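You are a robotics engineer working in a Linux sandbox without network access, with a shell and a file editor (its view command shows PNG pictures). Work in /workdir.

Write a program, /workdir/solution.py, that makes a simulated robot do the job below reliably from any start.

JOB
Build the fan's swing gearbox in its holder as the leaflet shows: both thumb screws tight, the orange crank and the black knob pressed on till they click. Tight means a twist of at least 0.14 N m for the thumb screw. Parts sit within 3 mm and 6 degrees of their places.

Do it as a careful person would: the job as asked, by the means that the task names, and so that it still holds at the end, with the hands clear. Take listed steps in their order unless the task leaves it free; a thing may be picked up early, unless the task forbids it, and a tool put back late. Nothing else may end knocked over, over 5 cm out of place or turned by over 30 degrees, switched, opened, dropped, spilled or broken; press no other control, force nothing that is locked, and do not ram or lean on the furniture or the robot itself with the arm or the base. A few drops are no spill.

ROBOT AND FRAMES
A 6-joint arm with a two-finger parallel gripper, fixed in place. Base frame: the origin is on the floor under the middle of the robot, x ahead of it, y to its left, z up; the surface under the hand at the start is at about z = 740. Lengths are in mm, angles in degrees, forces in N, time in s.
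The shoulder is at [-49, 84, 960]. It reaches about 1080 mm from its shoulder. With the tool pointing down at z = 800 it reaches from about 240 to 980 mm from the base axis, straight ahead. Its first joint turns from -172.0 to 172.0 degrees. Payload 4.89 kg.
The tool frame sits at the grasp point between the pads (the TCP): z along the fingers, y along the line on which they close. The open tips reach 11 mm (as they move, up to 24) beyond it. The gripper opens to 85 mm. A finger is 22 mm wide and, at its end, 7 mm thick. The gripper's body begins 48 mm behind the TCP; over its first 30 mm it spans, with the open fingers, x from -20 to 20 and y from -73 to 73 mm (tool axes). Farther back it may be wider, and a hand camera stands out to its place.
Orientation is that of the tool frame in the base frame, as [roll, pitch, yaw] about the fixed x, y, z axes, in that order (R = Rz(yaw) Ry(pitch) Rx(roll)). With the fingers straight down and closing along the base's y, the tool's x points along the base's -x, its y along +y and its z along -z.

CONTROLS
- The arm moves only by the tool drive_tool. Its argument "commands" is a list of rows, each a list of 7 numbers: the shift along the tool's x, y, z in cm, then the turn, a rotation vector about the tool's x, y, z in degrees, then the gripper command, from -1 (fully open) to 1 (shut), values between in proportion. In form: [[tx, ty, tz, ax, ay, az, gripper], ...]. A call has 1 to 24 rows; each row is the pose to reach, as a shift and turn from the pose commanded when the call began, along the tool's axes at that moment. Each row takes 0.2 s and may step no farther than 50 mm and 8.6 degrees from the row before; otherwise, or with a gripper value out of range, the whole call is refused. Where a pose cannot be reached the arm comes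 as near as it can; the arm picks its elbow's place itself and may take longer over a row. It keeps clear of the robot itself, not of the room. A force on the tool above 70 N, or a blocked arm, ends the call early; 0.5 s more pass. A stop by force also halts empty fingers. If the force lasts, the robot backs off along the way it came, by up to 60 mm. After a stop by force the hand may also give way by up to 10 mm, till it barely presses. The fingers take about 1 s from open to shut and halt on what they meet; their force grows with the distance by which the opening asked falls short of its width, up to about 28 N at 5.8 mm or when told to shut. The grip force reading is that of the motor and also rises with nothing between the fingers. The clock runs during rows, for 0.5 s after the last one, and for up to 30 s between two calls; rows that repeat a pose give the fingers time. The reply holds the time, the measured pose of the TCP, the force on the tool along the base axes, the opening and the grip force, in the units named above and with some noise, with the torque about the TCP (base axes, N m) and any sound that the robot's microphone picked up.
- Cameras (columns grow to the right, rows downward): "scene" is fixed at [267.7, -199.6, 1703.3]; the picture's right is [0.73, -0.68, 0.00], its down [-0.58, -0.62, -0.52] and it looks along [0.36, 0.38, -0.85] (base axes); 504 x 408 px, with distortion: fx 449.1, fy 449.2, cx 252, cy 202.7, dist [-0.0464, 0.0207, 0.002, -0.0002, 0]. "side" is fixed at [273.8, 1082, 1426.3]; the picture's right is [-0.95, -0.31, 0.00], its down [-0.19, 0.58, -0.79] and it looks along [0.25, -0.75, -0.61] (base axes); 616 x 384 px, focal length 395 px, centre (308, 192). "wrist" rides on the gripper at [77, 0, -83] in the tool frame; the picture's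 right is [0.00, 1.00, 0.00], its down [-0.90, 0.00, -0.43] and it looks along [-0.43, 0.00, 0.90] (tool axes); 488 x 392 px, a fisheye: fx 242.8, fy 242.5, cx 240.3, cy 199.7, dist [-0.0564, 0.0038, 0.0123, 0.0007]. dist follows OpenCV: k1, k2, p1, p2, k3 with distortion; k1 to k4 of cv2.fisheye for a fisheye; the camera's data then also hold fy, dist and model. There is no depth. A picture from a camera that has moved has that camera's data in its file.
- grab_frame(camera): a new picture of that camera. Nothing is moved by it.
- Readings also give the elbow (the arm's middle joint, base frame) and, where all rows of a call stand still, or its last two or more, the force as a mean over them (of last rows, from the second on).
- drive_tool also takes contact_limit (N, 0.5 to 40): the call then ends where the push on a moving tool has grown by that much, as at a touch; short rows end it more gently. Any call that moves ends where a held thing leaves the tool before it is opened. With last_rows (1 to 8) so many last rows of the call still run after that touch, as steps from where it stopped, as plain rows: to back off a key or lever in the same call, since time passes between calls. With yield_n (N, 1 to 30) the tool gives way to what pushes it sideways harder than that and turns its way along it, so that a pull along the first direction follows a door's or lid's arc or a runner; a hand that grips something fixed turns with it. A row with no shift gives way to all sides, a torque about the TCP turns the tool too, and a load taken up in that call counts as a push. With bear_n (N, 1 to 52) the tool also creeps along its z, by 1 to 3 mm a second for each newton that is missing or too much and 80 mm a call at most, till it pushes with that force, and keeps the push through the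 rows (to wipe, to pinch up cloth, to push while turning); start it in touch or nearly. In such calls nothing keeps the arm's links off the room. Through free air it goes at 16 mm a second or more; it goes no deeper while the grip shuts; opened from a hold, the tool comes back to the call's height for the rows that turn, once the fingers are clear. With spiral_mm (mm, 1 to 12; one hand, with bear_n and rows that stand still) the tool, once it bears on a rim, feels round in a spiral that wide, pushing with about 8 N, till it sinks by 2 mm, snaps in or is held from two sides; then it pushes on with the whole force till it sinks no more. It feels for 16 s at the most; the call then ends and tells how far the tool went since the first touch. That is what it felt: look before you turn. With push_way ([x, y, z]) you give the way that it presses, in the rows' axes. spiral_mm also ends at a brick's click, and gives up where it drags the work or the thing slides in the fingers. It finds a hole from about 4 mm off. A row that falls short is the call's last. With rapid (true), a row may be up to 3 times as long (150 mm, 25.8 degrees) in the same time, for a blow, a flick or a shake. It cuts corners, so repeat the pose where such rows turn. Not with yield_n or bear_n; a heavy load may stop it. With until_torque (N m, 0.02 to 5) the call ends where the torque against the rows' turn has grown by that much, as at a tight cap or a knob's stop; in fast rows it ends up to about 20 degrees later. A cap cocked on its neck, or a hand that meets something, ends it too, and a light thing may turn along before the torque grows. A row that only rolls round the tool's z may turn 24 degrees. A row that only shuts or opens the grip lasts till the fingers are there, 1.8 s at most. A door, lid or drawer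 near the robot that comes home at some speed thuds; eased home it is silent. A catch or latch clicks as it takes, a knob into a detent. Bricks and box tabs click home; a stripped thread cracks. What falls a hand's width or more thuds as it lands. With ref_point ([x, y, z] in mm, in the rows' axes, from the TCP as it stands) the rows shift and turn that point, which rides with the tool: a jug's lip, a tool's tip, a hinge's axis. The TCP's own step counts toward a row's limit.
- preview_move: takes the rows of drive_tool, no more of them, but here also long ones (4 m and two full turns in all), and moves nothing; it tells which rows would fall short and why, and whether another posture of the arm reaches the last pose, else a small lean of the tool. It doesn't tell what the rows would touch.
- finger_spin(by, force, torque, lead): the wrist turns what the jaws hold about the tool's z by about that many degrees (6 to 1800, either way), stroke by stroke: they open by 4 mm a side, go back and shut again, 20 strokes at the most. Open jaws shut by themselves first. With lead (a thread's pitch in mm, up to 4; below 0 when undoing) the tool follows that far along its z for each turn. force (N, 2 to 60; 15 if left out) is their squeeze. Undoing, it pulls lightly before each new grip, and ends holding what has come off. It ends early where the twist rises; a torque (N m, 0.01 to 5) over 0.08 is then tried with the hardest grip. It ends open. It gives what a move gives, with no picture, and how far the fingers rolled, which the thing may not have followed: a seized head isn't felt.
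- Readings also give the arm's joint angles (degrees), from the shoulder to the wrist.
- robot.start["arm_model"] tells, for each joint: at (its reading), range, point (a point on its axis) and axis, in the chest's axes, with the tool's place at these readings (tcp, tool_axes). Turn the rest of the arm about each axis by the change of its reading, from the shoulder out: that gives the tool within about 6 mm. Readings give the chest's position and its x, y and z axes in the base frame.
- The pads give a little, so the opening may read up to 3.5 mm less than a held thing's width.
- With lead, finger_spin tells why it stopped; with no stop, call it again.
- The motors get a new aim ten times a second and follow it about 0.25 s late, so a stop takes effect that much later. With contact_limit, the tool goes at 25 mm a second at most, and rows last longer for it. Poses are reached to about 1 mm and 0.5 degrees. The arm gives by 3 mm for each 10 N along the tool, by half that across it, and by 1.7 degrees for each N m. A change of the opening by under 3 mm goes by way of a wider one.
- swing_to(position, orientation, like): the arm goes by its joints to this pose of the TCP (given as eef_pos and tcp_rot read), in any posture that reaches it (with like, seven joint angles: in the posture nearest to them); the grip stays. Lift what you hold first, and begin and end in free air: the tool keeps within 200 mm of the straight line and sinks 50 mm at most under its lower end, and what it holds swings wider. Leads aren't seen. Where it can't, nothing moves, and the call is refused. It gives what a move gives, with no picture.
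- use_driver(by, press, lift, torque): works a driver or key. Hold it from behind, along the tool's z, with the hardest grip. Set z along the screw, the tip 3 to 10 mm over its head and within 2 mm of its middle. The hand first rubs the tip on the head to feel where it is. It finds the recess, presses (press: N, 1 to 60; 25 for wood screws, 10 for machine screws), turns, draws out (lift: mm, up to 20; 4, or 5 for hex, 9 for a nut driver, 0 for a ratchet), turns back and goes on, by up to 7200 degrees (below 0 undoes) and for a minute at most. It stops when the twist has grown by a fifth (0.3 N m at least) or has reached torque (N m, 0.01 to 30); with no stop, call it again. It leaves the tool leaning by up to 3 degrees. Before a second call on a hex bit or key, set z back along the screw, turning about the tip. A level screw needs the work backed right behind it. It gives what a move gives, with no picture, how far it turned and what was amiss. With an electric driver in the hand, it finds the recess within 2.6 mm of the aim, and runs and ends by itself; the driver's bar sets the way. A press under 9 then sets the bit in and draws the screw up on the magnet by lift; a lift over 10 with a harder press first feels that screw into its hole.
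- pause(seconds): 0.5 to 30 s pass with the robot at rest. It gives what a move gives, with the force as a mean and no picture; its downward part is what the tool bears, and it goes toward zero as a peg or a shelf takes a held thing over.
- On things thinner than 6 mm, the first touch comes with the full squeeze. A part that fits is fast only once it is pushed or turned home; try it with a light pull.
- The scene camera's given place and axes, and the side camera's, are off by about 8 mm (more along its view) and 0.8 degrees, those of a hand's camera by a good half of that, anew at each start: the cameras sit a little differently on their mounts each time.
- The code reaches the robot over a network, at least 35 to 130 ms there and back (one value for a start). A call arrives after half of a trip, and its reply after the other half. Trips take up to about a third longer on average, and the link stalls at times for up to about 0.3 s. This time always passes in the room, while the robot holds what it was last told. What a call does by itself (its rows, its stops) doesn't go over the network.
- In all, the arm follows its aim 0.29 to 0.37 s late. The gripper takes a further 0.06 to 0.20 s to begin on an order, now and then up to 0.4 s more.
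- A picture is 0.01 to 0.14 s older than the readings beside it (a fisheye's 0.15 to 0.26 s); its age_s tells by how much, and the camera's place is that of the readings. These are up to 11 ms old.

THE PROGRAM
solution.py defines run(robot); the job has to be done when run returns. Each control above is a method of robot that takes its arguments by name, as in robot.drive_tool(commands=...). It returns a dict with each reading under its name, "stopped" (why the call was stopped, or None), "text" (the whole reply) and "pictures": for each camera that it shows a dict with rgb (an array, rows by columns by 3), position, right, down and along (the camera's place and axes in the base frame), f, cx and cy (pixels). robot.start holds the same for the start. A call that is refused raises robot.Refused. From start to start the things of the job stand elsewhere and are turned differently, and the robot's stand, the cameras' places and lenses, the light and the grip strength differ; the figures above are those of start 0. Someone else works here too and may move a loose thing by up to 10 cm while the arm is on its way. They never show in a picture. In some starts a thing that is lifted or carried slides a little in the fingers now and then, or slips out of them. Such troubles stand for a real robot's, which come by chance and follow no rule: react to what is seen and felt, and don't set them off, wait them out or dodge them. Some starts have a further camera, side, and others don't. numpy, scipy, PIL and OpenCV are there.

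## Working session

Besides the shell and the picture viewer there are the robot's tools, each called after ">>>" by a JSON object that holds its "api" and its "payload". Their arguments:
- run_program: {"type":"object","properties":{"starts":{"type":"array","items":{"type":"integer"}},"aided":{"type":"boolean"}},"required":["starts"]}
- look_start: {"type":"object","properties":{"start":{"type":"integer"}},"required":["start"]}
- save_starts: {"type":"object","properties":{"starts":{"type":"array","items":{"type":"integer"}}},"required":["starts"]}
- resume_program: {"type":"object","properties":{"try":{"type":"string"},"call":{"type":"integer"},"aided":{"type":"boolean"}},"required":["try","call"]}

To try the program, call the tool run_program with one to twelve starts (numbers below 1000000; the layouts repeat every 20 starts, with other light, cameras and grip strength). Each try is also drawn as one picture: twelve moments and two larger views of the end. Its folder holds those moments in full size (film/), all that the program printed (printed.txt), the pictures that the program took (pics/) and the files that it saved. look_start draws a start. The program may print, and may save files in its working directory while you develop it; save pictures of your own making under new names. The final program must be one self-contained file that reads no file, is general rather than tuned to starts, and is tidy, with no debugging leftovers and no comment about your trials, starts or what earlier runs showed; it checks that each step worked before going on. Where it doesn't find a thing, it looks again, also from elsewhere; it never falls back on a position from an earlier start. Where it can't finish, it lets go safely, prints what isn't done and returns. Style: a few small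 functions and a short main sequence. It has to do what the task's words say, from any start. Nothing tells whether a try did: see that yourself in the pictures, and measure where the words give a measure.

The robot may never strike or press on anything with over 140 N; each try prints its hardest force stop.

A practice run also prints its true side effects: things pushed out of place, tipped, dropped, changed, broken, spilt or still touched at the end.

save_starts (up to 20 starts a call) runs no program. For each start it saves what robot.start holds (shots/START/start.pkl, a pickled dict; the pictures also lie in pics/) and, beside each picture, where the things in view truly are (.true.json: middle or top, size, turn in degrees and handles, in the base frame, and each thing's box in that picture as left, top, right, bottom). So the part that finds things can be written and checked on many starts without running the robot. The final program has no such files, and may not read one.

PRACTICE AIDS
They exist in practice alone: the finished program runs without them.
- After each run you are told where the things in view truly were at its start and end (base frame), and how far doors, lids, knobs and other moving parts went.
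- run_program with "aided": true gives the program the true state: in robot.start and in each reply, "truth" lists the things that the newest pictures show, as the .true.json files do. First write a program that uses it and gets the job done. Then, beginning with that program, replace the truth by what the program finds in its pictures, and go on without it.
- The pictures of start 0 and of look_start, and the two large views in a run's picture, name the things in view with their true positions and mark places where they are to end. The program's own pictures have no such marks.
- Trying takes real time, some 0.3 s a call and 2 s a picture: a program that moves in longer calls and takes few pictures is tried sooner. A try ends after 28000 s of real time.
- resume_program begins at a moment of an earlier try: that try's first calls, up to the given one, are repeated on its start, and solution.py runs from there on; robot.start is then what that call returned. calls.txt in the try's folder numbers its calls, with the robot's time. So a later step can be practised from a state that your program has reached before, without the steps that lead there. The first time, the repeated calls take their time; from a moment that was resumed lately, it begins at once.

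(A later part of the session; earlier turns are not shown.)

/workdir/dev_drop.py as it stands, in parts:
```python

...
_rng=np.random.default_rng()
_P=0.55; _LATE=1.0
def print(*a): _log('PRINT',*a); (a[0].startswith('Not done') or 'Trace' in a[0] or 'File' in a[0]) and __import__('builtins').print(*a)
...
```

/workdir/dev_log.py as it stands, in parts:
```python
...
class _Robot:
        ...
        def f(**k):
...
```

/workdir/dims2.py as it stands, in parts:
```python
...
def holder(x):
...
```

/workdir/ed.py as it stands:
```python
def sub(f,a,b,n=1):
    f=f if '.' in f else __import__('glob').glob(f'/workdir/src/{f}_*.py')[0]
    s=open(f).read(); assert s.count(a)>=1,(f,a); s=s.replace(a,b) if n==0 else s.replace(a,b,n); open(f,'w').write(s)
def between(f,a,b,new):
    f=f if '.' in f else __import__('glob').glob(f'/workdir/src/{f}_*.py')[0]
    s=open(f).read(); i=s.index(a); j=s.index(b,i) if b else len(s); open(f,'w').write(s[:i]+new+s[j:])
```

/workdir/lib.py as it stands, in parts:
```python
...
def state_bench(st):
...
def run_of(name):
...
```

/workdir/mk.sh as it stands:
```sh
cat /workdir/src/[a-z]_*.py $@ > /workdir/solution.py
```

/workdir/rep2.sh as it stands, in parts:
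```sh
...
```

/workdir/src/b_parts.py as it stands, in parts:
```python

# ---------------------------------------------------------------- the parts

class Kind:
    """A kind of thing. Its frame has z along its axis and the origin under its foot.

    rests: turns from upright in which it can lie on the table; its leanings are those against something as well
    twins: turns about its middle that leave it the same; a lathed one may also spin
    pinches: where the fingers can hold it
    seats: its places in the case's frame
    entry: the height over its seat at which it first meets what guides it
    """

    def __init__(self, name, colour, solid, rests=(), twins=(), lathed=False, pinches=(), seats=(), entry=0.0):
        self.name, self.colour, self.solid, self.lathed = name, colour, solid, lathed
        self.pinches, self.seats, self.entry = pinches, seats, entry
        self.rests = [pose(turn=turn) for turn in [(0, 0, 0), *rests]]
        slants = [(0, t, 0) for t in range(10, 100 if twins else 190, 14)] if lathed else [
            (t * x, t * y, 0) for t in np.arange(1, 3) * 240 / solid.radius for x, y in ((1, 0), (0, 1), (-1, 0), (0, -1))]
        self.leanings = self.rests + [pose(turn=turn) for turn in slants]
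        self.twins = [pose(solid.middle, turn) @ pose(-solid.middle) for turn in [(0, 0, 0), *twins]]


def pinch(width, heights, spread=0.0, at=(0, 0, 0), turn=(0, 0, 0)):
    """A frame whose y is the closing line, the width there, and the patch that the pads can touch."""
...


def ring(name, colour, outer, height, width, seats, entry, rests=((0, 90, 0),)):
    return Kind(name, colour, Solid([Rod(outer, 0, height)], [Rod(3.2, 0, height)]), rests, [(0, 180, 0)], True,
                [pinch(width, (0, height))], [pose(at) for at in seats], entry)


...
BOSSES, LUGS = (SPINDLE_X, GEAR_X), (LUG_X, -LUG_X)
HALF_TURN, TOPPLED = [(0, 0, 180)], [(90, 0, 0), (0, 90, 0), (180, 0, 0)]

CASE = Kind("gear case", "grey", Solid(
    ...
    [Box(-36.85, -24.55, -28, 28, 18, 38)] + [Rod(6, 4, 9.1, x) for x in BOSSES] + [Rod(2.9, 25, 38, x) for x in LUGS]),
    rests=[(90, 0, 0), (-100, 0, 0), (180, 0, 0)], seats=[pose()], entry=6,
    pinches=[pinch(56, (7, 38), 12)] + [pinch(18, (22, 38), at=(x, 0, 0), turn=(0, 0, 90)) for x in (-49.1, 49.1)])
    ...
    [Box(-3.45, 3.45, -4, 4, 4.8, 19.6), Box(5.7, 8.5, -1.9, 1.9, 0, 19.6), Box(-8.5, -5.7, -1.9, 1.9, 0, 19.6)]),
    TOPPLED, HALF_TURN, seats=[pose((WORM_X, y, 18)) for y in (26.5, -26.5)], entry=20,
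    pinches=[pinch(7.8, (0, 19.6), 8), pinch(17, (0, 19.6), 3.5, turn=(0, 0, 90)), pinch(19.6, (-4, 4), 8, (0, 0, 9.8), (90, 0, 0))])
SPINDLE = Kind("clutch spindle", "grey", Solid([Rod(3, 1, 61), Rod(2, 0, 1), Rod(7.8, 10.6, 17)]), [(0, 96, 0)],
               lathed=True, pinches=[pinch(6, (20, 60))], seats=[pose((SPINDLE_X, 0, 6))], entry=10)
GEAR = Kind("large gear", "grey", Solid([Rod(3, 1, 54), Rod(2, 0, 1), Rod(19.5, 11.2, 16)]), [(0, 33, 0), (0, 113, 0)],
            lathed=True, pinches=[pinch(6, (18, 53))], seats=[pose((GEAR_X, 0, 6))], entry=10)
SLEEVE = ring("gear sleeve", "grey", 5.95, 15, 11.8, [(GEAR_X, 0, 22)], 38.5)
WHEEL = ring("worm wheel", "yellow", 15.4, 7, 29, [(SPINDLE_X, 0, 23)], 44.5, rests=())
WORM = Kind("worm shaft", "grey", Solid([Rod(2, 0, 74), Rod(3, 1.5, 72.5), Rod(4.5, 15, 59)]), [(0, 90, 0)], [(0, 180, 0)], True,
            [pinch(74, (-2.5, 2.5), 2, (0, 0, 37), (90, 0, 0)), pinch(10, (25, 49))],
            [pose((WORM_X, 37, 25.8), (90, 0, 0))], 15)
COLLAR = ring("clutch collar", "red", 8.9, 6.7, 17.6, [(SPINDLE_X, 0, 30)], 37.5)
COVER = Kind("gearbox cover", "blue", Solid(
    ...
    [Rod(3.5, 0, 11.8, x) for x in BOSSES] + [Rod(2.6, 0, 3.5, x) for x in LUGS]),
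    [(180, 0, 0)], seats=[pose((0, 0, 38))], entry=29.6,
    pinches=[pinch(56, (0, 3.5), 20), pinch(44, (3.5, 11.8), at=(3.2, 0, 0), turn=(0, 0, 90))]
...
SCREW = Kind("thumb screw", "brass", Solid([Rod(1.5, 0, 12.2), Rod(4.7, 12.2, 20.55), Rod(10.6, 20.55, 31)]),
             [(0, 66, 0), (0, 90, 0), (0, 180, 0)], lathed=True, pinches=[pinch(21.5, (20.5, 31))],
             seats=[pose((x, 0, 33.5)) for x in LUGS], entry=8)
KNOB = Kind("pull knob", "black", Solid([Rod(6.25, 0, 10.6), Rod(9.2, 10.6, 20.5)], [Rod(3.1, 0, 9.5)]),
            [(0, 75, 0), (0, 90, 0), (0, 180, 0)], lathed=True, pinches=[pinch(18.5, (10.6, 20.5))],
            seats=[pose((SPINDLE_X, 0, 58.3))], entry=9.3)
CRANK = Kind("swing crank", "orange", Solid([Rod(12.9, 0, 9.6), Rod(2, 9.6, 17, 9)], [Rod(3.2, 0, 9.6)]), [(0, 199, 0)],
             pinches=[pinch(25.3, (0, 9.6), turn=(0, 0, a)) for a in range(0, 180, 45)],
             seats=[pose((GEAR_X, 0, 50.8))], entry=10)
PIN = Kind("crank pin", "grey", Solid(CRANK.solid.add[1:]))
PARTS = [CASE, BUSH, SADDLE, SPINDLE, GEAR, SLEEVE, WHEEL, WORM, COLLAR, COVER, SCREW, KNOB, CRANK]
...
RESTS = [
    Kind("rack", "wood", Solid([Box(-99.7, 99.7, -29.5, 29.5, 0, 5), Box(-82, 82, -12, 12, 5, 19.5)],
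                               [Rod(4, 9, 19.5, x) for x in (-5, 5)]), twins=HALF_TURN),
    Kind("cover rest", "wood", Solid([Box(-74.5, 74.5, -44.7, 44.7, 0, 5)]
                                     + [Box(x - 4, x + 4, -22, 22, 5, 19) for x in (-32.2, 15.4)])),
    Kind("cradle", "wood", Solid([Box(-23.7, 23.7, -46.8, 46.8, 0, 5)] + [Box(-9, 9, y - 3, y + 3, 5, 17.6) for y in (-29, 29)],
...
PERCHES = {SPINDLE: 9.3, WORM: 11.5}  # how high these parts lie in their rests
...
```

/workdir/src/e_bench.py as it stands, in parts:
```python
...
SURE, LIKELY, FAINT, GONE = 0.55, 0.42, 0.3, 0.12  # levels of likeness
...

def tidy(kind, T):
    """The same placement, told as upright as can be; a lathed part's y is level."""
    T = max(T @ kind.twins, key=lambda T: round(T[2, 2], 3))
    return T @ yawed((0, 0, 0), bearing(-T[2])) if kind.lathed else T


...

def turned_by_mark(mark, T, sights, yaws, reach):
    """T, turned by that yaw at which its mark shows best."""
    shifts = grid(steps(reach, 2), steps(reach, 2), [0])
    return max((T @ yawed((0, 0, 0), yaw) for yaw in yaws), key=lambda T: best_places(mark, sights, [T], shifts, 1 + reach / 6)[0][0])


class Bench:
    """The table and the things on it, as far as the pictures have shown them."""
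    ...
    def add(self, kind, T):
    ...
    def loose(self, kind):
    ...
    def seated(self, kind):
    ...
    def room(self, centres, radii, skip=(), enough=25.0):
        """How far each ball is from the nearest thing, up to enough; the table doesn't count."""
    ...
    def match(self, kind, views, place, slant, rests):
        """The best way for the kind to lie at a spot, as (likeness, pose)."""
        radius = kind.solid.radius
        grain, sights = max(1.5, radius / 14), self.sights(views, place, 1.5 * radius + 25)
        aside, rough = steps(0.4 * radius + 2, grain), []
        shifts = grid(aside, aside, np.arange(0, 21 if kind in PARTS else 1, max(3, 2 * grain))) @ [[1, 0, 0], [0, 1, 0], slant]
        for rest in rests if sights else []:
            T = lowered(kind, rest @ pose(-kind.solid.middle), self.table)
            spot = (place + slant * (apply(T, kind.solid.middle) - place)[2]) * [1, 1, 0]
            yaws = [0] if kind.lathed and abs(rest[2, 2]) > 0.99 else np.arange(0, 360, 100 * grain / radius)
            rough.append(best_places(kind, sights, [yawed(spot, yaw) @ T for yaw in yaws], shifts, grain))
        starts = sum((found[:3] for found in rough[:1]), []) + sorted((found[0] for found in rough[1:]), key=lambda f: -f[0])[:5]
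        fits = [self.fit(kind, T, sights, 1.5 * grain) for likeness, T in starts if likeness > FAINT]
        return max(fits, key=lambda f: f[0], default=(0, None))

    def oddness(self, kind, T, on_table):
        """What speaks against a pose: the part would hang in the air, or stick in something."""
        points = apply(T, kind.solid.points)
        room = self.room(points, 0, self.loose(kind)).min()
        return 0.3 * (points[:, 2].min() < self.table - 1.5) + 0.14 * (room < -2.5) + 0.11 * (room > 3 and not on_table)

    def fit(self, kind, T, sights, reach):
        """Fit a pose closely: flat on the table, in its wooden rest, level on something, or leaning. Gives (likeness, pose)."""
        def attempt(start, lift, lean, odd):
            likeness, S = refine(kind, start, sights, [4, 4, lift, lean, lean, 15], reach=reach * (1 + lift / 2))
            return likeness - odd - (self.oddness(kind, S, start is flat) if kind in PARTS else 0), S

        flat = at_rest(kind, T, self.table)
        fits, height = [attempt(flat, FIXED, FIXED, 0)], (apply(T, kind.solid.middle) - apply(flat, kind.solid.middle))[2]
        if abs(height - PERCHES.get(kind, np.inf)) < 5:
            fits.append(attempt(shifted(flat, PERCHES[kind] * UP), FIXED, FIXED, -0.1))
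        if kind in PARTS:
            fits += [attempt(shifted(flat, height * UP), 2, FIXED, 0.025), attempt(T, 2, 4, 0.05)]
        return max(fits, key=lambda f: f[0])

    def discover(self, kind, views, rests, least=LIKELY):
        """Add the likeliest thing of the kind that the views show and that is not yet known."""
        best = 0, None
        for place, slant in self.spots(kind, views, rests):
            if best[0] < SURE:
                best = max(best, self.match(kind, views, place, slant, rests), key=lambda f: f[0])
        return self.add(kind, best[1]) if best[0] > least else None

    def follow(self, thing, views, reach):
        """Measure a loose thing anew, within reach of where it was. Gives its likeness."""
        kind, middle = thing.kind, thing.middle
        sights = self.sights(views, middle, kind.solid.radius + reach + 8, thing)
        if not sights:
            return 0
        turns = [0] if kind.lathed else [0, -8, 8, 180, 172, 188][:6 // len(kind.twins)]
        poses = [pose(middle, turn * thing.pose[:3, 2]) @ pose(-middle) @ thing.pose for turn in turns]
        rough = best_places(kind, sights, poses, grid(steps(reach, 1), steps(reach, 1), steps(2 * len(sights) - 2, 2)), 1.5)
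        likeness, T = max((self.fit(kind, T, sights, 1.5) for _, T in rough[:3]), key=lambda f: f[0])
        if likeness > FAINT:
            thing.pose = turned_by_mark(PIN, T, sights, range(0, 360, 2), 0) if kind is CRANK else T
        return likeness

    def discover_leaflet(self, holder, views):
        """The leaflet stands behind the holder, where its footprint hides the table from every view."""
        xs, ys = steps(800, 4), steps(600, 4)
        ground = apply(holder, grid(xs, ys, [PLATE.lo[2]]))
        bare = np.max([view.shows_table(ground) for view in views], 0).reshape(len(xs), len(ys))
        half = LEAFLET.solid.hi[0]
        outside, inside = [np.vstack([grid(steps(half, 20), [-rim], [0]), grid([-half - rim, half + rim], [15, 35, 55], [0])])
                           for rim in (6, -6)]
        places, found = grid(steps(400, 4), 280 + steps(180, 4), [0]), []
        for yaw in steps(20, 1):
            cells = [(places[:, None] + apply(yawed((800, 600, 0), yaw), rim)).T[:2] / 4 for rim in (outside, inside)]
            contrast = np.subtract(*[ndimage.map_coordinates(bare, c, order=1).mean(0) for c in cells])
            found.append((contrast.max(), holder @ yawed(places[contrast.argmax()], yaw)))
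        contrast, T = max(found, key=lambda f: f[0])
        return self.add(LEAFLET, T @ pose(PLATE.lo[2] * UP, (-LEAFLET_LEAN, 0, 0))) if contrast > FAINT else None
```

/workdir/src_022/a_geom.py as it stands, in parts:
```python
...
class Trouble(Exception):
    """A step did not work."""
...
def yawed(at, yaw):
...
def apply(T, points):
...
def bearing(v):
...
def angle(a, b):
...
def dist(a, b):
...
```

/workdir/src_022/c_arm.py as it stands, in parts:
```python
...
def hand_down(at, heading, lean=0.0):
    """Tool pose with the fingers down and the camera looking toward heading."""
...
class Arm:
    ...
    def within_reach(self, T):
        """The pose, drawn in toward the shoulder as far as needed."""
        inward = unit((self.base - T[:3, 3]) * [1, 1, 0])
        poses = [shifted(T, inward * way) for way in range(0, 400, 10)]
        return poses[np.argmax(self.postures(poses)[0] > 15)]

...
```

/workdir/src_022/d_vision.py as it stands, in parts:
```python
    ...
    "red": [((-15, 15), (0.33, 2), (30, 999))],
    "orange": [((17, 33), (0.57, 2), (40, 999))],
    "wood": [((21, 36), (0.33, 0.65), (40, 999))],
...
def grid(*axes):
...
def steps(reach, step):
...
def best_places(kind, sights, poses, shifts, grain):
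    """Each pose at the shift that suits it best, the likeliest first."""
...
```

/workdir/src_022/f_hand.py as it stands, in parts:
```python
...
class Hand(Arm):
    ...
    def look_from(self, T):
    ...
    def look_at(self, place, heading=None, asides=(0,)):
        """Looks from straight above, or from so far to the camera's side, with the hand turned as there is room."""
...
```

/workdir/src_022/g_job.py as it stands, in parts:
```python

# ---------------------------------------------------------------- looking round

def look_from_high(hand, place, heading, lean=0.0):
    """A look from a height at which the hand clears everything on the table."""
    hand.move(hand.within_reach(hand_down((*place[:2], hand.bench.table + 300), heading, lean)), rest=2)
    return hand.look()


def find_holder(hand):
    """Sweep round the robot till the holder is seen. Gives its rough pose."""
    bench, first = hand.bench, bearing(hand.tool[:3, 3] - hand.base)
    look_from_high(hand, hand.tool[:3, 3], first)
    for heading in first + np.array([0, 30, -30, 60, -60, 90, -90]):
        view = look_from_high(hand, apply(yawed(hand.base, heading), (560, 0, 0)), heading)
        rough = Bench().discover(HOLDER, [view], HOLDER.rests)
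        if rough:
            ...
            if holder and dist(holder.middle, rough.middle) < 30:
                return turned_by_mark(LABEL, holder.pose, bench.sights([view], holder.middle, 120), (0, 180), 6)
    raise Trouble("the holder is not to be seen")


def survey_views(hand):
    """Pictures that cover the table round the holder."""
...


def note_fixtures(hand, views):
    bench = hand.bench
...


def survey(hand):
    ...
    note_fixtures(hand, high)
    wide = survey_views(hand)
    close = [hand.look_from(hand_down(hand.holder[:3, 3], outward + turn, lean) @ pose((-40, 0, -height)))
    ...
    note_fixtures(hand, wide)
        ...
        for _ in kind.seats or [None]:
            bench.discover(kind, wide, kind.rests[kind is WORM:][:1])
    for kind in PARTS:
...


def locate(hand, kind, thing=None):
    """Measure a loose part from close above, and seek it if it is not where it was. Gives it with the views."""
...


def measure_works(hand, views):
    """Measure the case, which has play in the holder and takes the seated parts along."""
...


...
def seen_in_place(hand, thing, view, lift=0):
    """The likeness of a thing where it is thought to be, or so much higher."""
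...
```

```bash
cd /workdir && export OMP_NUM_THREADS=1 OPENBLAS_NUM_THREADS=1; cat > /tmp/e.py <<'EOF'
from ed import *
# explicit rests, the usual one first
sub('b','''    rests: turns from upright in which it can lie on the table; its leanings are those against something as well
''','''    rests: turns in which it can lie on the table, the usual one first; its leanings add those against something
''')
sub('b','rests=(), twins=()','rests=(UPRIGHT,), twins=()')
sub('b','''# ---------------------------------------------------------------- the parts
''','''# ---------------------------------------------------------------- the parts

UPRIGHT, LYING, INVERTED, HALF_TURN = (0, 0, 0), (0, 90, 0), (0, 180, 0), (0, 0, 180)

''')
sub('b','for turn in [(0, 0, 0), *rests]]','for turn in rests]')
sub('b','for turn in [(0, 0, 0), *twins]]','for turn in [UPRIGHT, *twins]]')
sub('b','rests=((0, 90, 0),)):','rests=(UPRIGHT, LYING)):')
sub('b','rests, [(0, 180, 0)], True,','rests, [INVERTED], True,')
sub('b','HALF_TURN, TOPPLED = [(0, 0, 180)], [(90, 0, 0), (0, 90, 0), (180, 0, 0)]\n','')
sub('b','rests=[(90, 0, 0), (-100, 0, 0), (180, 0, 0)]','[UPRIGHT, (90, 0, 0), (-100, 0, 0), INVERTED]')
sub('b','TOPPLED, HALF_TURN, seats','[UPRIGHT, (90, 0, 0), LYING, INVERTED], [HALF_TURN], seats')
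sub('b','[(0, 96, 0)]','[UPRIGHT, (0, 96, 0)]')
sub('b','[(0, 33, 0), (0, 113, 0)]','[UPRIGHT, (0, 33, 0), (0, 113, 0)]')
sub('b','rests=())','rests=[UPRIGHT])')
sub('b','[(0, 90, 0)], [(0, 180, 0)], True','[LYING], [INVERTED], True')
sub('b','[(180, 0, 0)], seats','[UPRIGHT, INVERTED], seats')
sub('b','[(0, 66, 0), (0, 90, 0), (0, 180, 0)]','[UPRIGHT, (0, 66, 0), LYING, INVERTED]')
sub('b','[(0, 75, 0), (0, 90, 0), (0, 180, 0)]','[UPRIGHT, (0, 75, 0), LYING, INVERTED]')
sub('b','''[(0, 199, 0)],
             pinches=[pinch(25.3, (0, 9.6), turn=(0, 0, a)) for a in range(0, 180, 45)],
''','''
             [UPRIGHT, LYING, (0, 199, 0)], pinches=[pinch(25.3, (0, 9.6), turn=(0, 0, a)) for a in range(0, 180, 45)],
''')
sub('b',']), \n',']),\n')
sub('b','twins=HALF_TURN','twins=[HALF_TURN]',0)
sub('b','"clutch collar", "red"','"clutch collar", "scarlet"')
sub('d','''    "orange":''','''    "scarlet": [((-15, 15), (0.45, 2), (150, 999)), ((-15, 15), (0.66, 2), (60, 999))],
    "orange":''')
sub('g','kind.rests[kind is WORM:][:1]','kind.rests[:1]')
sub('e','''def turned_by_mark(mark, T, sights, yaws, reach):
    """T, turned by that yaw at which its mark shows best."""
    shifts = grid(steps(reach, 2), steps(reach, 2), [0])
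    return max((T @ yawed((0, 0, 0), yaw) for yaw in yaws), key=lambda T: best_places(mark, sights, [T], shifts, 1 + reach / 6)[0][0])
''','''def turned_by_mark(mark, T, sights, yaws, reach):
    """T, turned by that yaw at which its mark shows best, as (the mark's likeness, pose)."""
    shifts, poses = grid(steps(reach, 2), steps(reach, 2), [0]), [T @ yawed((0, 0, 0), yaw) for yaw in yaws]
    return likeliest((best_places(mark, sights, [S], shifts, 1 + reach / 6)[0][0], S) for S in poses)
''')
sub('e','''def tidy(''','''def likeliest(fits):
    return max(fits, key=lambda fit: fit[0], default=(0, None))


def tidy(''')
sub('g','(0, 180), 6)','(0, 180), 6)[1]')
between('e','''        fits = [self.fit(kind, T, sights, 1.5 * grain) for likeness, T in starts''','''    def oddness''','''        return likeliest(self.fit(kind, T, sights, 1.5 * grain) for likeness, T in starts if likeness > FAINT)

''')
sub('e','''        room = self.room(points, 0, self.loose(kind)).min()
        return 0.3 * (points[:, 2].min() < self.table - 1.5) + 0.14''','''        room, sunk = self.room(points, 0, self.loose(kind)).min(), self.table - points[:, 2].min()
        return np.interp(sunk, [1, 4], [0, 0.3]) + 0.14''')
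sub('e','''        if abs(height - PERCHES.get(kind, np.inf)) < 5:''','''        if abs(height - PERCHES.get(kind, np.inf)) < 5 and angle(flat[2, :3], kind.rests[0][2, :3]) < 1:''')
sub('e','''        return max(fits, key=lambda f: f[0])

    def discover(''','''        likeness, T = likeliest(fits)
        if kind is CRANK and T[2, 2] > 0.5:
            pin, T = turned_by_mark(PIN, T, sights, range(0, 360, 2), 0)
            likeness += 0.4 * (pin - FAINT)
        return likeness, T

    def discover(''')
sub('e','best = max(best, self.match(kind, views, place, slant, rests), key=lambda f: f[0])','best = likeliest([best, self.match(kind, views, place, slant, rests)])')
sub('e','''        likeness, T = max((self.fit(kind, T, sights, 1.5) for _, T in rough[:3]), key=lambda f: f[0])
        if likeness > FAINT:
            thing.pose = turned_by_mark(PIN, T, sights, range(0, 360, 2), 0) if kind is CRANK else T
''','''        likeness, T = likeliest(self.fit(kind, T, sights, 1.5) for _, T in rough[:3])
        if likeness > FAINT:
            thing.pose = T
''')
sub('e','contrast, T = max(found, key=lambda f: f[0])','contrast, T = likeliest(found)')
# wider search
between('g','def survey_views','def note_fixtures','''def survey_views(hand, places):
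    return [hand.look_from(hand_down(place, bearing(hand.holder[:3, 1]))) for place in apply(hand.holder, places)]


''')
sub('g','''# ---------------------------------------------------------------- looking round
''','''# ---------------------------------------------------------------- looking round

# Places to look from, in the holder's frame.
AROUND = [(x, -90, 160) for x in (-330, -110, 110, 300)] + [(x, 130, 160) for x in (300, 110, -110, -330)]
CLOSE_BY = [(-50, 20, 100), (50, 20, 100), (50, 140, 100), (-50, 140, 100)]
FAR_OUT = [(-470, 150, 190), (-470, -80, 190)] + [(x, -280, 190) for x in (-360, -120, 120, 360)] + [(470, -80, 190), (470, 150, 190)]

''')
sub('g','wide = survey_views(hand)','wide = survey_views(hand, AROUND)')
between('g','def locate','def measure_works','''def seek(hand, kind):
    """Look all over the table for a part."""
    for places in (AROUND, CLOSE_BY, FAR_OUT):
        views = survey_views(hand, places)
        thing = hand.bench.discover(kind, views, kind.rests) or hand.bench.discover(kind, views, kind.leanings)
        if thing:
            return thing
    raise Trouble("it is not to be found")


def locate(hand, kind, thing=None):
    """Measure a loose part from close above, and seek it if it is not where it was. Gives it with the views."""
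    bench = hand.bench
    for _ in range(5):
        thing = thing or next(iter(bench.loose(kind)), None) or seek(hand, kind)
        place = thing.middle
        views = hand.look_at(place, asides=(-40, 40))
        likeness = bench.follow(thing, views, 5)
        bench.things.remove(thing)
        better = bench.discover(kind, views, kind.rests if likeness > LIKELY else kind.leanings, max(likeness + 0.05, LIKELY))
        thing = better or (bench.add(kind, thing.pose) if likeness > LIKELY else None)
        if thing and dist(thing.middle, place) < 25:
            return thing, views
    raise Trouble("it can't be made out")


''')
sub('c','''        """The pose, drawn in toward the shoulder as far as needed."""''','''        """The pose, moved toward the shoulder or away from it as far as needed."""''')
sub('c','for way in range(0, 400, 10)]','for way in sorted(range(-300, 500, 10), key=abs)]')
EOF
PYTHONPATH=. python /tmp/e.py; sed -n 1,32p src/b_parts.py
cat > t28.py <<'EOF'
# t28.py runs : redo the survey's discovery offline, and compare with the truth
from lib import *
import sys,types
def go(name):
    d,V=run_of(name); S=[v for v in V if v.tag==('survey',)]; wide=S[-14:-6]; st=V[len(S)].state; t0=time.process_time()
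    h=types.SimpleNamespace(bench=Bench(),holder=st['holder']); b=h.bench; note_fixtures(h,wide)
    for kind in RESTS + sorted(PARTS, key=lambda k: -np.prod(k.solid.hi - k.solid.lo)):
        for _ in kind.seats or [None]: b.discover(kind, wide, kind.rests[:1])
    for kind in PARTS:
        for _ in kind.seats[len(b.loose(kind)):]: b.discover(kind, wide, kind.rests)
    TR=[u for v in wide for u in v.truth]; o=f'{name} t{time.process_time()-t0:.0f} n{len(b.things)}'
    for k in PARTS:
        if len(b.loose(k))<len(k.seats): o+=f' MISSING {k.name}'
        for t in b.loose(k):
            u=min([u for u in TR if u['name']==k.name],key=lambda u:dist(u['centre'],t.middle)); e=dist(u['centre'],t.middle)
            if e>4: o+=f' {k.name}:{e:.0f}'
    W=[w for w in V if w.tag[:2]==('clutch collar','locate')][-2:]
    if W:
        b=state_bench(W[-1].state); o+=' collar %.2f'%b.follow(b.loose(COLLAR)[0],W,5) if b.loose(COLLAR) else ''
        for w in V:
            if w.tag==('clutch collar','is_seated'):
                h.bench=state_bench(w.state); o+=' seated '+' '.join('%.2f'%seen_in_place(h,h.bench.seated(COLLAR)[0],w,l) for l in (0,4.5,7,10))
    return o
import multiprocessing as mp
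print('\n'.join(mp.Pool(2).map(go,[f[5:] for a in sys.argv[1:] for f in sorted(glob.glob(f'runs/{a}*'))],1)))
EOF
python t26.py 022_start56:77 022_start55:150 022_start59:221 | cut -c1-110; time python t28.py 019 020
```

```text
# ---------------------------------------------------------------- the parts

UPRIGHT, LYING, INVERTED, HALF_TURN = (0, 0, 0), (0, 90, 0), (0, 180, 0), (0, 0, 180)


class Kind:
    """A kind of thing. Its frame has z along its axis and the origin under its foot.

    rests: turns in which it can lie on the table, the usual one first; its leanings add those against something
    twins: turns about its middle that leave it the same; a lathed one may also spin
    pinches: where the fingers can hold it
    seats: its places in the case's frame
    entry: the height over its seat at which it first meets what guides it
    """

    def __init__(self, name, colour, solid, rests=(UPRIGHT,), twins=(), lathed=False, pinches=(), seats=(), entry=0.0):
        self.name, self.colour, self.solid, self.lathed = name, colour, solid, lathed
        self.pinches, self.seats, self.entry = pinches, seats, entry
        self.rests = [pose(turn=turn) for turn in rests]
        slants = [(0, t, 0) for t in range(10, 100 if twins else 190, 14)] if lathed else [
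            (t * x, t * y, 0) for t in np.arange(1, 3) * 240 / solid.radius for x, y in ((1, 0), (0, 1), (-1, 0), (0, -1))]
        self.leanings = self.rests + [pose(turn=turn) for turn in slants]
        self.twins = [pose(solid.middle, turn) @ pose(-solid.middle) for turn in [UPRIGHT, *twins]]


def pinch(width, heights, spread=0.0, at=(0, 0, 0), turn=(0, 0, 0)):
    """A frame whose y is the closing line, the width there, and the patch that the pads can touch."""
    patch = itertools.product(np.linspace(-spread, spread, 1 + int(spread)), [0], np.arange(*heights, 0.5) + 0.25)
    return pose(at, turn), width, np.array(list(patch))

022_start56:77 [478.0, 584.0, 754.0] 67 [124.9   91.13   3.5 ]
[array([-2.,  2., -4.]), array([-169.,  108.,   -4.])]
  start tilt 0 e [-12.   8.  17.] -> 0.31 tilt 0; free 0.32 odd 0.18 tilt 3 e [-12.2   7.7  15.3]
  start tilt 66 e [-1.  1.  2.] -> 0.47 tilt 96; free 0.44 odd 0.00 tilt 68 e [-0.9 -0.9  0.2]
  start tilt 52 e [-3.  1.  7.] -> 0.28 tilt 96; free 0.41 odd 0.26 tilt 54 e [-2.3  0.8  3.8]
  start tilt 80 e [-0. -0. -2.] -> 0.47 tilt 96; free 0.55 odd 0.07 tilt 70 e [ 0.3  0.  -0.9]
  start tilt 38 e [-6.  5. 12.] -> 0.26 tilt 0; free 0.48 odd 0.41 tilt 34 e [-6.9  5.   5.8]
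  start tilt 96 e [ 1. -1. -7.] -> 0.48 tilt 96; free 0.42 odd 0.30 tilt 94 e [  1.   -0.3 -12.9]
022_start55:150 [701.0, 361.0, 758.0] 34 [-10.92  41.07   7.87]
[array([-0., -0., -8.]), array([  4., -68.,  -8.]), array([-81.,  52.,  -8.])]
  start tilt 0 e [1. 1. 3.] -> 0.59 tilt 3; free 0.64 odd 0.00 tilt 3 e [0.1 0.1 0.6]
  start tilt 24 e [ 0.  0. -2.] -> 0.70 tilt 31; free 0.75 odd 0.00 tilt 31 e [-0.3  0.1 -0.6]
  start tilt 10 e [1. 1. 2.] -> 0.63 tilt 8; free 0.68 odd 0.00 tilt 8 e [ 0.3 -0.1 -0.9]
  start tilt 38 e [-0.  1.  2.] -> 0.67 tilt 35; free 0.72 odd 0.00 tilt 35 e [-0.5  0.1  0.1]
  start tilt 52 e [1. 0. 0.] -> 0.59 tilt 58; free 0.64 odd 0.00 tilt 58 e [ 0.6  0.5 -0.2]
  start tilt 66 e [1. 1. 4.] -> 0.57 tilt 65; free 0.62 odd 0.00 tilt 65 e [1.1 0.9 2.5]
022_start59:221 [626.0, 400.0, 762.0] 90 [-49.82 -33.82  12.11]
[array([  6.,  -5., -12.]), array([ 120., -197.,  -12.]), array([129., 131., -12.])]
  start tilt 0 e [ 5. -2.  1.] -> 0.35 tilt 2; free 0.38 odd 0.00 tilt 2 e [ 4.4 -2.4 -0.2]
  start tilt 0 e [ 7. -2.  1.] -> 0.36 tilt 0; free 0.38 odd 0.00 tilt 2 e [ 6.8 -4.4  3.4]
  start tilt 0 e [ 7. -2.  1.] -> 0.35 tilt 0; free 0.37 odd 0.00 tilt 5 e [ 6.4 -4.2  4.2]
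  start tilt 90 e [1. 0. 3.] -> 0.58 tilt 90; free 0.60 odd 0.00 tilt 90 e [0.2 0.1 0.3]
  start tilt 24 e [ 6. -2. -0.] -> 0.42 tilt 23; free 0.45 odd 0.00 tilt 23 e [ 6.2 -4.1 -1. ]
  start tilt 24 e [ 6. -4. -0.] -> 0.38 tilt 20; free 0.42 odd 0.00 tilt 20 e [ 5.7 -4.6 -1.7]
  start tilt 12 e [ 5. -4.  7.] -> 0.40 tilt 0; free 0.41 odd 0.00 tilt 10 e [ 4.3 -3.7  4.5]
  start tilt 12 e [ 6. -4.  7.] -> 0.36 tilt 0; free 0.39 odd 0.00 tilt 10 e [ 6.2 -4.5  3.9]
019_start26 t41 n22 collar 0.84 seated 0.61 0.56 0.54 0.35
019_start31 t40 n22 collar 0.79 seated 0.60 0.54 0.53 0.37
019_start32 t36 n22 collar 0.86 seated 0.61 0.54 0.54 0.36
019_start33 t39 n22 collar 0.82 seated 0.63 0.53 0.51 0.41
019_start34 t35 n22 collar 0.85 seated 0.59 0.53 0.52 0.40
019_start35 t37 n22 collar 0.83 seated 0.59 0.52 0.48 0.47
020_start140 t38 n22 collar 0.85 seated 0.60 0.52 0.50 0.35
020_start36 t39 n22 collar 0.81 seated 0.62 0.53 0.52 0.34
020_start37 t42 n22 collar 0.87 seated 0.58 0.55 0.52 0.50
020_start38 t43 n22 collar 0.84 seated 0.61 0.54 0.53 0.43
020_start41 t37 n22 collar 0.82 seated 0.60 0.54 0.53 0.36
020_start43 t39 n22 collar 0.86 seated 0.60 0.56 0.53 0.42
020_start45 t43 n22 collar 0.82 seated 0.60 0.52 0.53 0.50
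020_start47 t37 n22 collar 0.80 seated 0.54 0.52 0.48 0.31
020_start48 t32 n22 collar 0.82 seated 0.62 0.54 0.56 0.49
020_start49 t32 n22 collar 0.86 seated 0.57 0.52 0.50 0.31
real	5m16.040s
user	10m16.866s
sys	0m6.744s
```

```bash
cd /workdir && export OMP_NUM_THREADS=1 OPENBLAS_NUM_THREADS=1; cat > /tmp/e.py <<'EOF'
from ed import *
sub('e','+ 0.14 * (room < -2.5) +','+ np.interp(-room, [1.2, 2.5], [0, 0.14]) +')
EOF
PYTHONPATH=. python /tmp/e.py; cat >> dev_drop.py <<'EOF'
_seek=seek
def seek(h,k):
    _S['seeks']=_S.get('seeks',0)+1
    if _S['seeks']>2: raise RuntimeError('lost '+k.name)
    r=_seek(h,k); _S['seeks']=0; return r
EOF
python t26.py 022_start56:77 | cut -c1-60; K=crank python t25.py rests 022_start57; sed -i 's/_P=0.55; _LATE=1.0/_P=0.6; _LATE=0.8/' dev_drop.py; sh mk.sh dev_log.py dev_drop.py; python -c "import solution"
```

```text
022_start56:77 [478.0, 584.0, 754.0] 67 [124.9   91.13   3.5
[array([-2.,  2., -4.]), array([-169.,  108.,   -4.])]
  start tilt 0 e [-12.   8.  17.] -> 0.31 tilt 0; free 0.32 
  start tilt 66 e [-1.  1.  2.] -> 0.39 tilt 68; free 0.44 o
  start tilt 52 e [-3.  1.  7.] -> 0.28 tilt 96; free 0.41 o
  start tilt 80 e [-0. -0. -2.] -> 0.43 tilt 70; free 0.55 o
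  start tilt 38 e [-6.  5. 12.] -> 0.26 tilt 0; free 0.48 od
  start tilt 96 e [ 1. -1. -7.] -> 0.37 tilt 96; free 0.42 o
6 bad 0
```

>>> {"api": "run_program", "payload": {"starts": [61,62,63,64,66,74], "aided": true}}

```text
start 61: the program ran to its end; ended at 1599 s after 693 calls; force stops 0; side effects: none; picture: runs/023_start61/film.png
truly, at the start (base frame, mm): gear case middle [24.0, 570.0, 759.0], turned -66.0 degrees; brass bush middle [367.0, 787.0, 746.0], turned -17.0 degrees; brass bush middle [6.0, 887.0, 746.0], turned -71.0 degrees; worm saddle middle [282.0, 903.0, 750.0], turned 105.0 degrees; worm saddle middle [128.0, 747.0, 750.0], turned -56.0 degrees; large gear middle [380.0, 421.0, 767.0], turned 64.0 degrees; clutch spindle middle [474.0, 587.0, 780.0], turned -45.0 degrees; worm wheel middle [233.0, 560.0, 743.0], turned -66.0 degrees; clutch collar middle [426.0, 380.0, 743.0], turned 64.0 degrees; gear sleeve middle [462.0, 471.0, 747.0], turned -55.0 degrees; worm shaft middle [49.0, 955.0, 756.0], turned -45.0 degrees; gearbox cover middle [213.0, 859.0, 756.0], turned 143.0 degrees; thumb screw middle [348.0, 656.0, 755.0], turned 104.0 degrees; thumb screw middle [342.0, 491.0, 755.0], turned -23.0 degrees; pull knob middle [370.0, 735.0, 751.0], turned -70.0 degrees; swing crank middle [262.0, 388.0, 749.0], turned -89.0 degrees
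truly, at the end (base frame, mm): gear case middle [337.0, 696.0, 769.0], turned -2.0 degrees; worm saddle middle [309.0, 668.0, 786.0], turned -2.0 degrees; large gear middle [356.0, 694.0, 780.0], turned 154.0 degrees; clutch spindle middle [332.0, 696.0, 788.0], turned 2.0 degrees; worm wheel middle [330.0, 695.0, 778.0], turned 5.0 degrees; clutch collar middle [331.0, 695.0, 785.0], turned 78.0 degrees; gear sleeve middle [356.0, 694.0, 776.0], turned -59.0 degrees; worm shaft middle [309.0, 695.0, 782.0], turned -8.0 degrees; gearbox cover middle [343.0, 696.0, 793.0], turned -3.0 degrees; thumb screw middle [232.0, 677.0, 765.0], turned -159.0 degrees; thumb screw middle [392.0, 694.0, 788.0], turned -61.0 degrees; pull knob middle [370.0, 735.0, 751.0], turned -70.0 degrees; swing crank middle [262.0, 388.0, 749.0], turned -89.0 degrees; leaflet middle [493.0, 893.0, 873.0], turned -39.0 degrees
Not done: could not tighten a thumb screw. Parts still to be fitted: pull knob, swing crank.

start 62: the program ran to its end; ended at 1696 s after 790 calls; force stops 0; side effects: none; picture: runs/023_start62/film.png
truly, at the start (base frame, mm): gear case middle [-19.0, 670.0, 759.0], turned -10.0 degrees; brass bush middle [190.0, 779.0, 746.0], turned -74.0 degrees; worm saddle middle [229.0, 451.0, 750.0], turned 111.0 degrees; worm saddle middle [197.0, 474.0, 750.0], turned 94.0 degrees; large gear middle [336.0, 465.0, 767.0], turned -138.0 degrees; clutch spindle middle [545.0, 516.0, 780.0], turned -45.0 degrees; worm wheel middle [443.0, 435.0, 743.0], turned -160.0 degrees; clutch collar middle [507.0, 630.0, 743.0], turned 173.0 degrees; gear sleeve middle [686.0, 430.0, 747.0], turned 122.0 degrees; worm shaft middle [120.0, 884.0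, 756.0], turned -45.0 degrees; gearbox cover middle [212.0, 809.0, 755.0], turned 154.0 degrees; thumb screw middle [346.0, 384.0, 755.0], turned 171.0 degrees; thumb screw middle [441.0, 511.0, 755.0], turned -53.0 degrees; pull knob middle [560.0, 412.0, 751.0], turned -20.0 degrees; swing crank middle [443.0, 359.0, 749.0], turned 120.0 degrees
truly, at the end (base frame, mm): gear case middle [328.0, 610.0, 769.0], turned -45.0 degrees; worm saddle middle [322.0, 649.0, 778.0], turned 136.0 degrees; large gear middle [338.0, 597.0, 783.0], turned 106.0 degrees; clutch spindle middle [318.0, 616.0, 787.0], turned 124.0 degrees; worm wheel middle [318.0, 616.0, 776.0], turned -24.0 degrees; clutch collar middle [318.0, 615.0, 783.0], turned -37.0 degrees; gear sleeve middle [338.0, 597.0, 779.0], turned 89.0 degrees; worm shaft middle [303.0, 630.0, 776.0], turned -45.0 degrees; gearbox cover middle [325.0, 608.0, 794.0], turned -44.0 degrees; thumb screw middle [362.0, 572.0, 799.0], turned 177.0 degrees; thumb screw middle [424.0, 481.0, 755.0], turned 116.0 degrees; pull knob middle [560.0, 412.0, 751.0], turned -20.0 degrees; swing crank middle [443.0, 359.0, 749.0], turned 120.0 degrees; leaflet middle [470.0, 884.0, 873.0], turned -44.0 degrees
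Not done: could not fit the thumb screw. Parts still to be fitted: thumb screw, pull knob, swing crank.

start 63: the program ran to its end; ended at 480 s after 207 calls; force stops 0; side effects: none; picture: runs/023_start63/film.png
truly, at the start (base frame, mm): gear case middle [195.0, 564.0, 759.0], turned -111.0 degrees; brass bush middle [253.0, 633.0, 746.0], turned -112.0 degrees; brass bush middle [174.0, 791.0, 746.0], turned 99.0 degrees; worm saddle middle [113.0, 815.0, 750.0], turned 25.0 degrees; worm saddle middle [88.0, 772.0, 750.0], turned -114.0 degrees; large gear middle [323.0, 707.0, 777.0], turned 56.0 degrees; clutch spindle middle [580.0, 551.0, 780.0], turned -45.0 degrees; worm wheel middle [450.0, 734.0, 743.0], turned -19.0 degrees; clutch collar middle [284.0, 716.0, 743.0], turned -144.0 degrees; gear sleeve middle [389.0, 516.0, 747.0], turned -23.0 degrees; worm shaft middle [155.0, 920.0, 756.0], turned -45.0 degrees; gearbox cover middle [385.0, 781.0, 746.0], turned -134.0 degrees; thumb screw middle [473.0, 549.0, 755.0], turned -171.0 degrees; thumb screw middle [527.0, 671.0, 755.0], turned 168.0 degrees; pull knob middle [450.0, 462.0, 751.0], turned 87.0 degrees; swing crank middle [383.0, 445.0, 749.0], turned 97.0 degrees
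truly, at the end (base frame, mm): gear case middle [362.0, 645.0, 769.0], turned -45.0 degrees; brass bush middle [256.0, 630.0, 746.0], turned -111.0 degrees; brass bush middle [178.0, 786.0, 746.0], turned 106.0 degrees; worm saddle middle [113.0, 815.0, 750.0], turned 25.0 degrees; worm saddle middle [88.0, 772.0, 750.0], turned -114.0 degrees; large gear middle [453.0, 875.0, 764.0], turned 112.0 degrees; clutch spindle middle [580.0, 551.0, 780.0], turned -45.0 degrees; worm wheel middle [450.0, 734.0, 743.0], turned -19.0 degrees; clutch collar middle [293.0, 706.0, 743.0], turned -143.0 degrees; gear sleeve middle [389.0, 516.0, 747.0], turned -23.0 degrees; worm shaft middle [155.0, 920.0, 756.0], turned -45.0 degrees; gearbox cover middle [389.0, 785.0, 746.0], turned -134.0 degrees; thumb screw middle [473.0, 549.0, 755.0], turned -171.0 degrees; thumb screw middle [527.0, 671.0, 755.0], turned 168.0 degrees; pull knob middle [450.0, 462.0, 751.0], turned 87.0 degrees; swing crank middle [383.0, 445.0, 749.0], turned 97.0 degrees
Not done: could not fit the brass bush. Parts still to be fitted: brass bush, worm saddle, clutch spindle, large gear, gear sleeve, worm wheel, worm shaft, clutch collar, gearbox cover, thumb screw, pull knob, swing crank.

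start 64: the program ran to its end; ended at 1356 s after 612 calls; force stops 0; side effects: none; picture: runs/023_start64/film.png
truly, at the start (base frame, mm): gear case middle [242.0, 718.0, 759.0], turned -160.0 degrees; brass bush middle [88.0, 893.0, 746.0], turned 171.0 degrees; brass bush middle [158.0, 891.0, 746.0], turned 138.0 degrees; worm saddle middle [387.0, 559.0, 750.0], turned 115.0 degrees; worm saddle middle [184.0, 797.0, 750.0], turned -100.0 degrees; large gear middle [604.0, 472.0, 767.0], turned 95.0 degrees; clutch spindle middle [651.0, 622.0, 780.0], turned -45.0 degrees; worm wheel middle [578.0, 797.0, 743.0], turned 52.0 degrees; clutch collar middle [817.0, 632.0, 743.0], turned 12.0 degrees; gear sleeve middle [574.0, 402.0, 747.0], turned 85.0 degrees; worm shaft middle [226.0, 990.0, 756.0], turned -45.0 degrees; gearbox cover middle [362.0, 819.0, 752.0], turned 99.0 degrees; thumb screw middle [455.0, 624.0, 755.0], turned 23.0 degrees; thumb screw middle [591.0, 642.0, 760.0], turned -145.0 degrees; pull knob middle [551.0, 603.0, 751.0], turned -150.0 degrees; swing crank middle [557.0, 545.0, 749.0], turned -81.0 degrees
truly, at the end (base frame, mm): gear case middle [434.0, 716.0, 769.0], turned -45.0 degrees; brass bush middle [425.0, 721.0, 760.0], turned 176.0 degrees; brass bush middle [443.0, 703.0, 760.0], turned 154.0 degrees; worm saddle middle [391.0, 716.0, 778.0], turned 135.0 degrees; worm saddle middle [429.0, 754.0, 778.0], turned -45.0 degrees; large gear middle [444.0, 703.0, 783.0], turned 102.0 degrees; clutch spindle middle [425.0, 721.0, 787.0], turned -45.0 degrees; worm wheel middle [425.0, 721.0, 776.0], turned 104.0 degrees; clutch collar middle [425.0, 721.0, 783.0], turned 172.0 degrees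; gear sleeve middle [444.0, 703.0, 779.0], turned 37.0 degrees; worm shaft middle [409.0, 734.0, 776.0], turned -45.0 degrees; gearbox cover middle [432.0, 715.0, 794.0], turned -45.0 degrees; thumb screw middle [468.0, 678.0, 794.0], turned -6.0 degrees; thumb screw middle [395.0, 750.0, 794.0], turned -178.0 degrees; pull knob middle [425.0, 721.0, 819.0], turned -154.0 degrees; swing crank middle [444.0, 703.0, 809.0], turned -45.0 degrees

start 66: the program ran to its end; ended at 1271 s after 571 calls; force stops 0; side effects: none; picture: runs/023_start66/film.png
truly, at the start (base frame, mm): gear case middle [571.0, 423.0, 759.0], turned 5.0 degrees; brass bush middle [674.0, 353.0, 746.0], turned 147.0 degrees; brass bush middle [383.0, 376.0, 746.0], turned -124.0 degrees; worm saddle middle [388.0, 304.0, 750.0], turned -150.0 degrees; worm saddle middle [497.0, 586.0, 750.0], turned 72.0 degrees; large gear middle [774.0, 238.0, 767.0], turned 86.0 degrees; clutch spindle middle [700.0, 30.0, 780.0], turned -90.0 degrees; worm wheel middle [446.0, 175.0, 743.0], turned -25.0 degrees; clutch collar middle [512.0, -92.0, 743.0], turned 94.0 degrees; gear sleeve middle [581.0, -10.0, 747.0], turned 26.0 degrees; worm shaft middle [660.0, 591.0, 756.0], turned -90.0 degrees; gearbox cover middle [828.0, 599.0, 746.0], turned -91.0 degrees; thumb screw middle [786.0, 182.0, 755.0], turned 81.0 degrees; thumb screw middle [586.0, 101.0, 755.0], turned -108.0 degrees; pull knob middle [515.0, 335.0, 751.0], turned 62.0 degrees; swing crank middle [423.0, 97.0, 749.0], turned -53.0 degrees
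truly, at the end (base frame, mm): gear case middle [613.0, 250.0, 769.0], turned -90.0 degrees; brass bush middle [610.0, 260.0, 760.0], turned 153.0 degrees; brass bush middle [610.0, 234.0, 760.0], turned -126.0 degrees; worm saddle middle [636.0, 281.0, 778.0], turned -90.0 degrees; worm saddle middle [583.0, 281.0, 778.0], turned 90.0 degrees; large gear middle [610.0, 234.0, 783.0], turned 62.0 degrees; clutch spindle middle [610.0, 260.0, 787.0], turned -87.0 degrees; worm wheel middle [610.0, 260.0, 776.0], turned 13.0 degrees; clutch collar middle [610.0, 260.0, 783.0], turned 56.0 degrees; gear sleeve middle [610.0, 233.0, 779.0], turned -20.0 degrees; worm shaft middle [609.0, 281.0, 776.0], turned -91.0 degrees; gearbox cover middle [610.0, 250.0, 794.0], turned -90.0 degrees; thumb screw middle [610.0, 301.0, 794.0], turned 57.0 degrees; thumb screw middle [610.0, 199.0, 794.0], turned -154.0 degrees; pull knob middle [610.0, 260.0, 819.0], turned 59.0 degrees; swing crank middle [610.0, 234.0, 809.0], turned -90.0 degrees

start 74: the program ran to its end; ended at 1647 s after 734 calls; force stops 0; side effects: none; picture: runs/023_start74/film.png
truly, at the start (base frame, mm): gear case middle [46.0, 897.0, 759.0], turned 33.0 degrees; brass bush middle [476.0, 396.0, 746.0], turned -43.0 degrees; brass bush middle [212.0, 621.0, 746.0], turned 75.0 degrees; worm saddle middle [384.0, 699.0, 750.0], turned -26.0 degrees; worm saddle middle [296.0, 449.0, 750.0], turned 131.0 degrees; large gear middle [243.0, 341.0, 767.0], turned -115.0 degrees; clutch spindle middle [580.0, 481.0, 780.0], turned -45.0 degrees; worm wheel middle [614.0, 311.0, 743.0], turned -84.0 degrees; clutch collar middle [428.0, 423.0, 743.0], turned -42.0 degrees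; gear sleeve middle [629.0, 551.0, 747.0], turned -94.0 degrees; worm shaft middle [155.0, 849.0, 756.0], turned -45.0 degrees; gearbox cover middle [196.0, 440.0, 746.0], turned 48.0 degrees; thumb screw middle [452.0, 701.0, 755.0], turned 52.0 degrees; thumb screw middle [619.0, 471.0, 760.0], turned -35.0 degrees; pull knob middle [588.0, 609.0, 751.0], turned 18.0 degrees; swing crank middle [522.0, 310.0, 749.0], turned 120.0 degrees
truly, at the end (base frame, mm): gear case middle [363.0, 575.0, 769.0], turned -44.0 degrees; brass bush middle [353.0, 580.0, 760.0], turned -40.0 degrees; worm saddle middle [357.0, 613.0, 778.0], turned 136.0 degrees; worm saddle middle [320.0, 575.0, 778.0], turned 136.0 degrees; large gear middle [372.0, 562.0, 783.0], turned 153.0 degrees; clutch spindle middle [354.0, 580.0, 787.0], turned -61.0 degrees; worm wheel middle [354.0, 580.0, 776.0], turned -116.0 degrees; clutch collar middle [354.0, 580.0, 783.0], turned -73.0 degrees; gear sleeve middle [372.0, 562.0, 779.0], turned -143.0 degrees; worm shaft middle [339.0, 594.0, 776.0], turned -45.0 degrees; gearbox cover middle [361.0, 573.0, 794.0], turned -45.0 degrees; thumb screw middle [324.0, 609.0, 794.0], turned -19.0 degrees; thumb screw middle [397.0, 537.0, 794.0], turned -73.0 degrees; pull knob middle [354.0, 580.0, 819.0], turned 29.0 degrees; swing crank middle [372.0, 561.0, 809.0], turned -45.0 degrees; leaflet middle [647.0, 768.0, 873.0], turned -43.0 degrees
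```

```bash
cd /workdir; sh rep2.sh 023 | sed -E "s/<take the fingers can't get at it>/NOGRASP/g; s/<locate it is not to be found>/NOTFOUND/g; s/ T0\/[01]@0//g"
```

```text
runs/023_start61 [693 1599s] cpu 304.421944017
  case: ok(t6)  bush: D36 | ok(t1) | ok(t3)  sadd: ok(t3) | T0/0@15 D37 | T90/90@15 | sd T90/90@45 ok(t2)  spin: ok(t1)  gear: ok(t1)  slee: D37 | ok(t2)  whee: D37 | ok(t1)  shaf: T90/15@15 D39 | <take the fingers didn't close on it> | T90/45@0 ok(t1)  coll: ok(t2)  cove: T8/8@8 D66 | T15/13@15 ok(t1)  scre: D55 | ok(t1) | T66/65@38 D38 | T180/180@30 | sd <take the fingers didn't close on it> | T66/66@6 | T90/90@33 ok(t1)
runs/023_start62 [790 1696s] cpu 375.578177399
  case: ok(t1)  bush: ok(t3) | <take the fingers didn't close on it> | ok(t3)  sadd: D63 | ok(t1) | D36 | ok(t1)  spin: D35 | | T96/95@51 ok(t1)  gear: D56 | <take the fingers didn't close on it> | <take the fingers didn't close on it> | T113/112@8 | sd T33/33@33 <put it doesn't go in> | sd ok(t2)  slee: ok(t2)  whee: D98 | T2/180@3 ok(t1)  shaf: T90/15@0 D83 | T90/15@0 ok(t1)  coll: D37 | T90/90@30 ok(t1)  cove: T14/14@14 D36 | T9/9@9 ok(t1)  scre: ok(t1) | D55 | T180/180@30 | sd T180/180@60 | sd T180/180@60 | sd T180/180@60 | sd T180/180@60 | sd T180/180@60 | sd T180/180@60 | sd T180/180@60 | sd T180/180@60 | sd T180/180@60 | sd T180/180@60 sd
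runs/023_start63 [207 480s] cpu 160.994274829
  case: D78 | T6/6@7 ok(t21)  bush: <take the fingers didn't close on it> | <take the fingers didn't close on it> | <take the fingers didn't close on it> | <take it is not where it was seen> | <take the fingers didn't close on it> | <take it is not where it was seen> | <take it is not where it was seen> | <take it is not where it was seen> | <take it is not where it was seen> | <take it is not where it was seen> | <take it is not where it was seen> | <take it is not where it was seen>
runs/023_start64 [612 1356s] cpu 206.62882295
  case: ok(t1)  bush: ok(t1) | ok(t1)  sadd: ok(t1) | D36 | T90/90@45 ok(t3)  spin: ok(t1)  gear: ok(t1)  slee: D35 | ok(t2)  whee: T0/0@15 D38 | T0/0@15 ok(t1)  shaf: T90/15@45 ok(t1)  coll: T0/0@30 D91 | T90/90@0 | sd T90/90@30 ok(t2)  cove: T12/11@11 D70 | T9/9@8 ok(t1)  scre: ok(t1) | ok(t1) ok(t1) ok(t1)  knob: D37 | ok(t1)  cran: ok(t1)
runs/023_start66 [571 1271s] cpu 209.02807802
  case: ok(t1)  bush: ok(t3) | D40 | ok(t1)  sadd: ok(t1) | ok(t1)  spin: ok(t1)  gear: D36 | T33/32@18 ok(t3)  slee: D36 | ok(t2)  whee: ok(t1)  shaf: T90/15@0 ok(t3)  coll: | <take it is not where it was seen> | ok(t2)  cove: T0/0@15 D38 | T0/0@15 ok(t1)  scre: ok(t3) | ok(t1) ok(t1) ok(t1)  knob: ok(t1)  cran: ok(t1)
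runs/023_start74 [734 1647s] cpu 343.276988253
  case: D35 | ok(t3)  bush: ok(t1) | D54 | ok(t1)  sadd: ok(t1) | D66 | T90/90@30 ok(t1)  spin: D37 | ok(t1)  gear: T33/32@33 D67 | T113/112@53 ok(t3)  slee: D23 | ok(t2)  whee: D24 | ok(t1)  shaf: T90/15@0 ok(t1)  coll: ok(t2)  cove: D95 | ok(t1)  scre: D54 | ok(t1) | T126/125@21 | sd T90/90@45 ok(t2) ok(t2) ok(t2)  knob: D36 | ok(t1)  cran: D36 | ok(t1)
```

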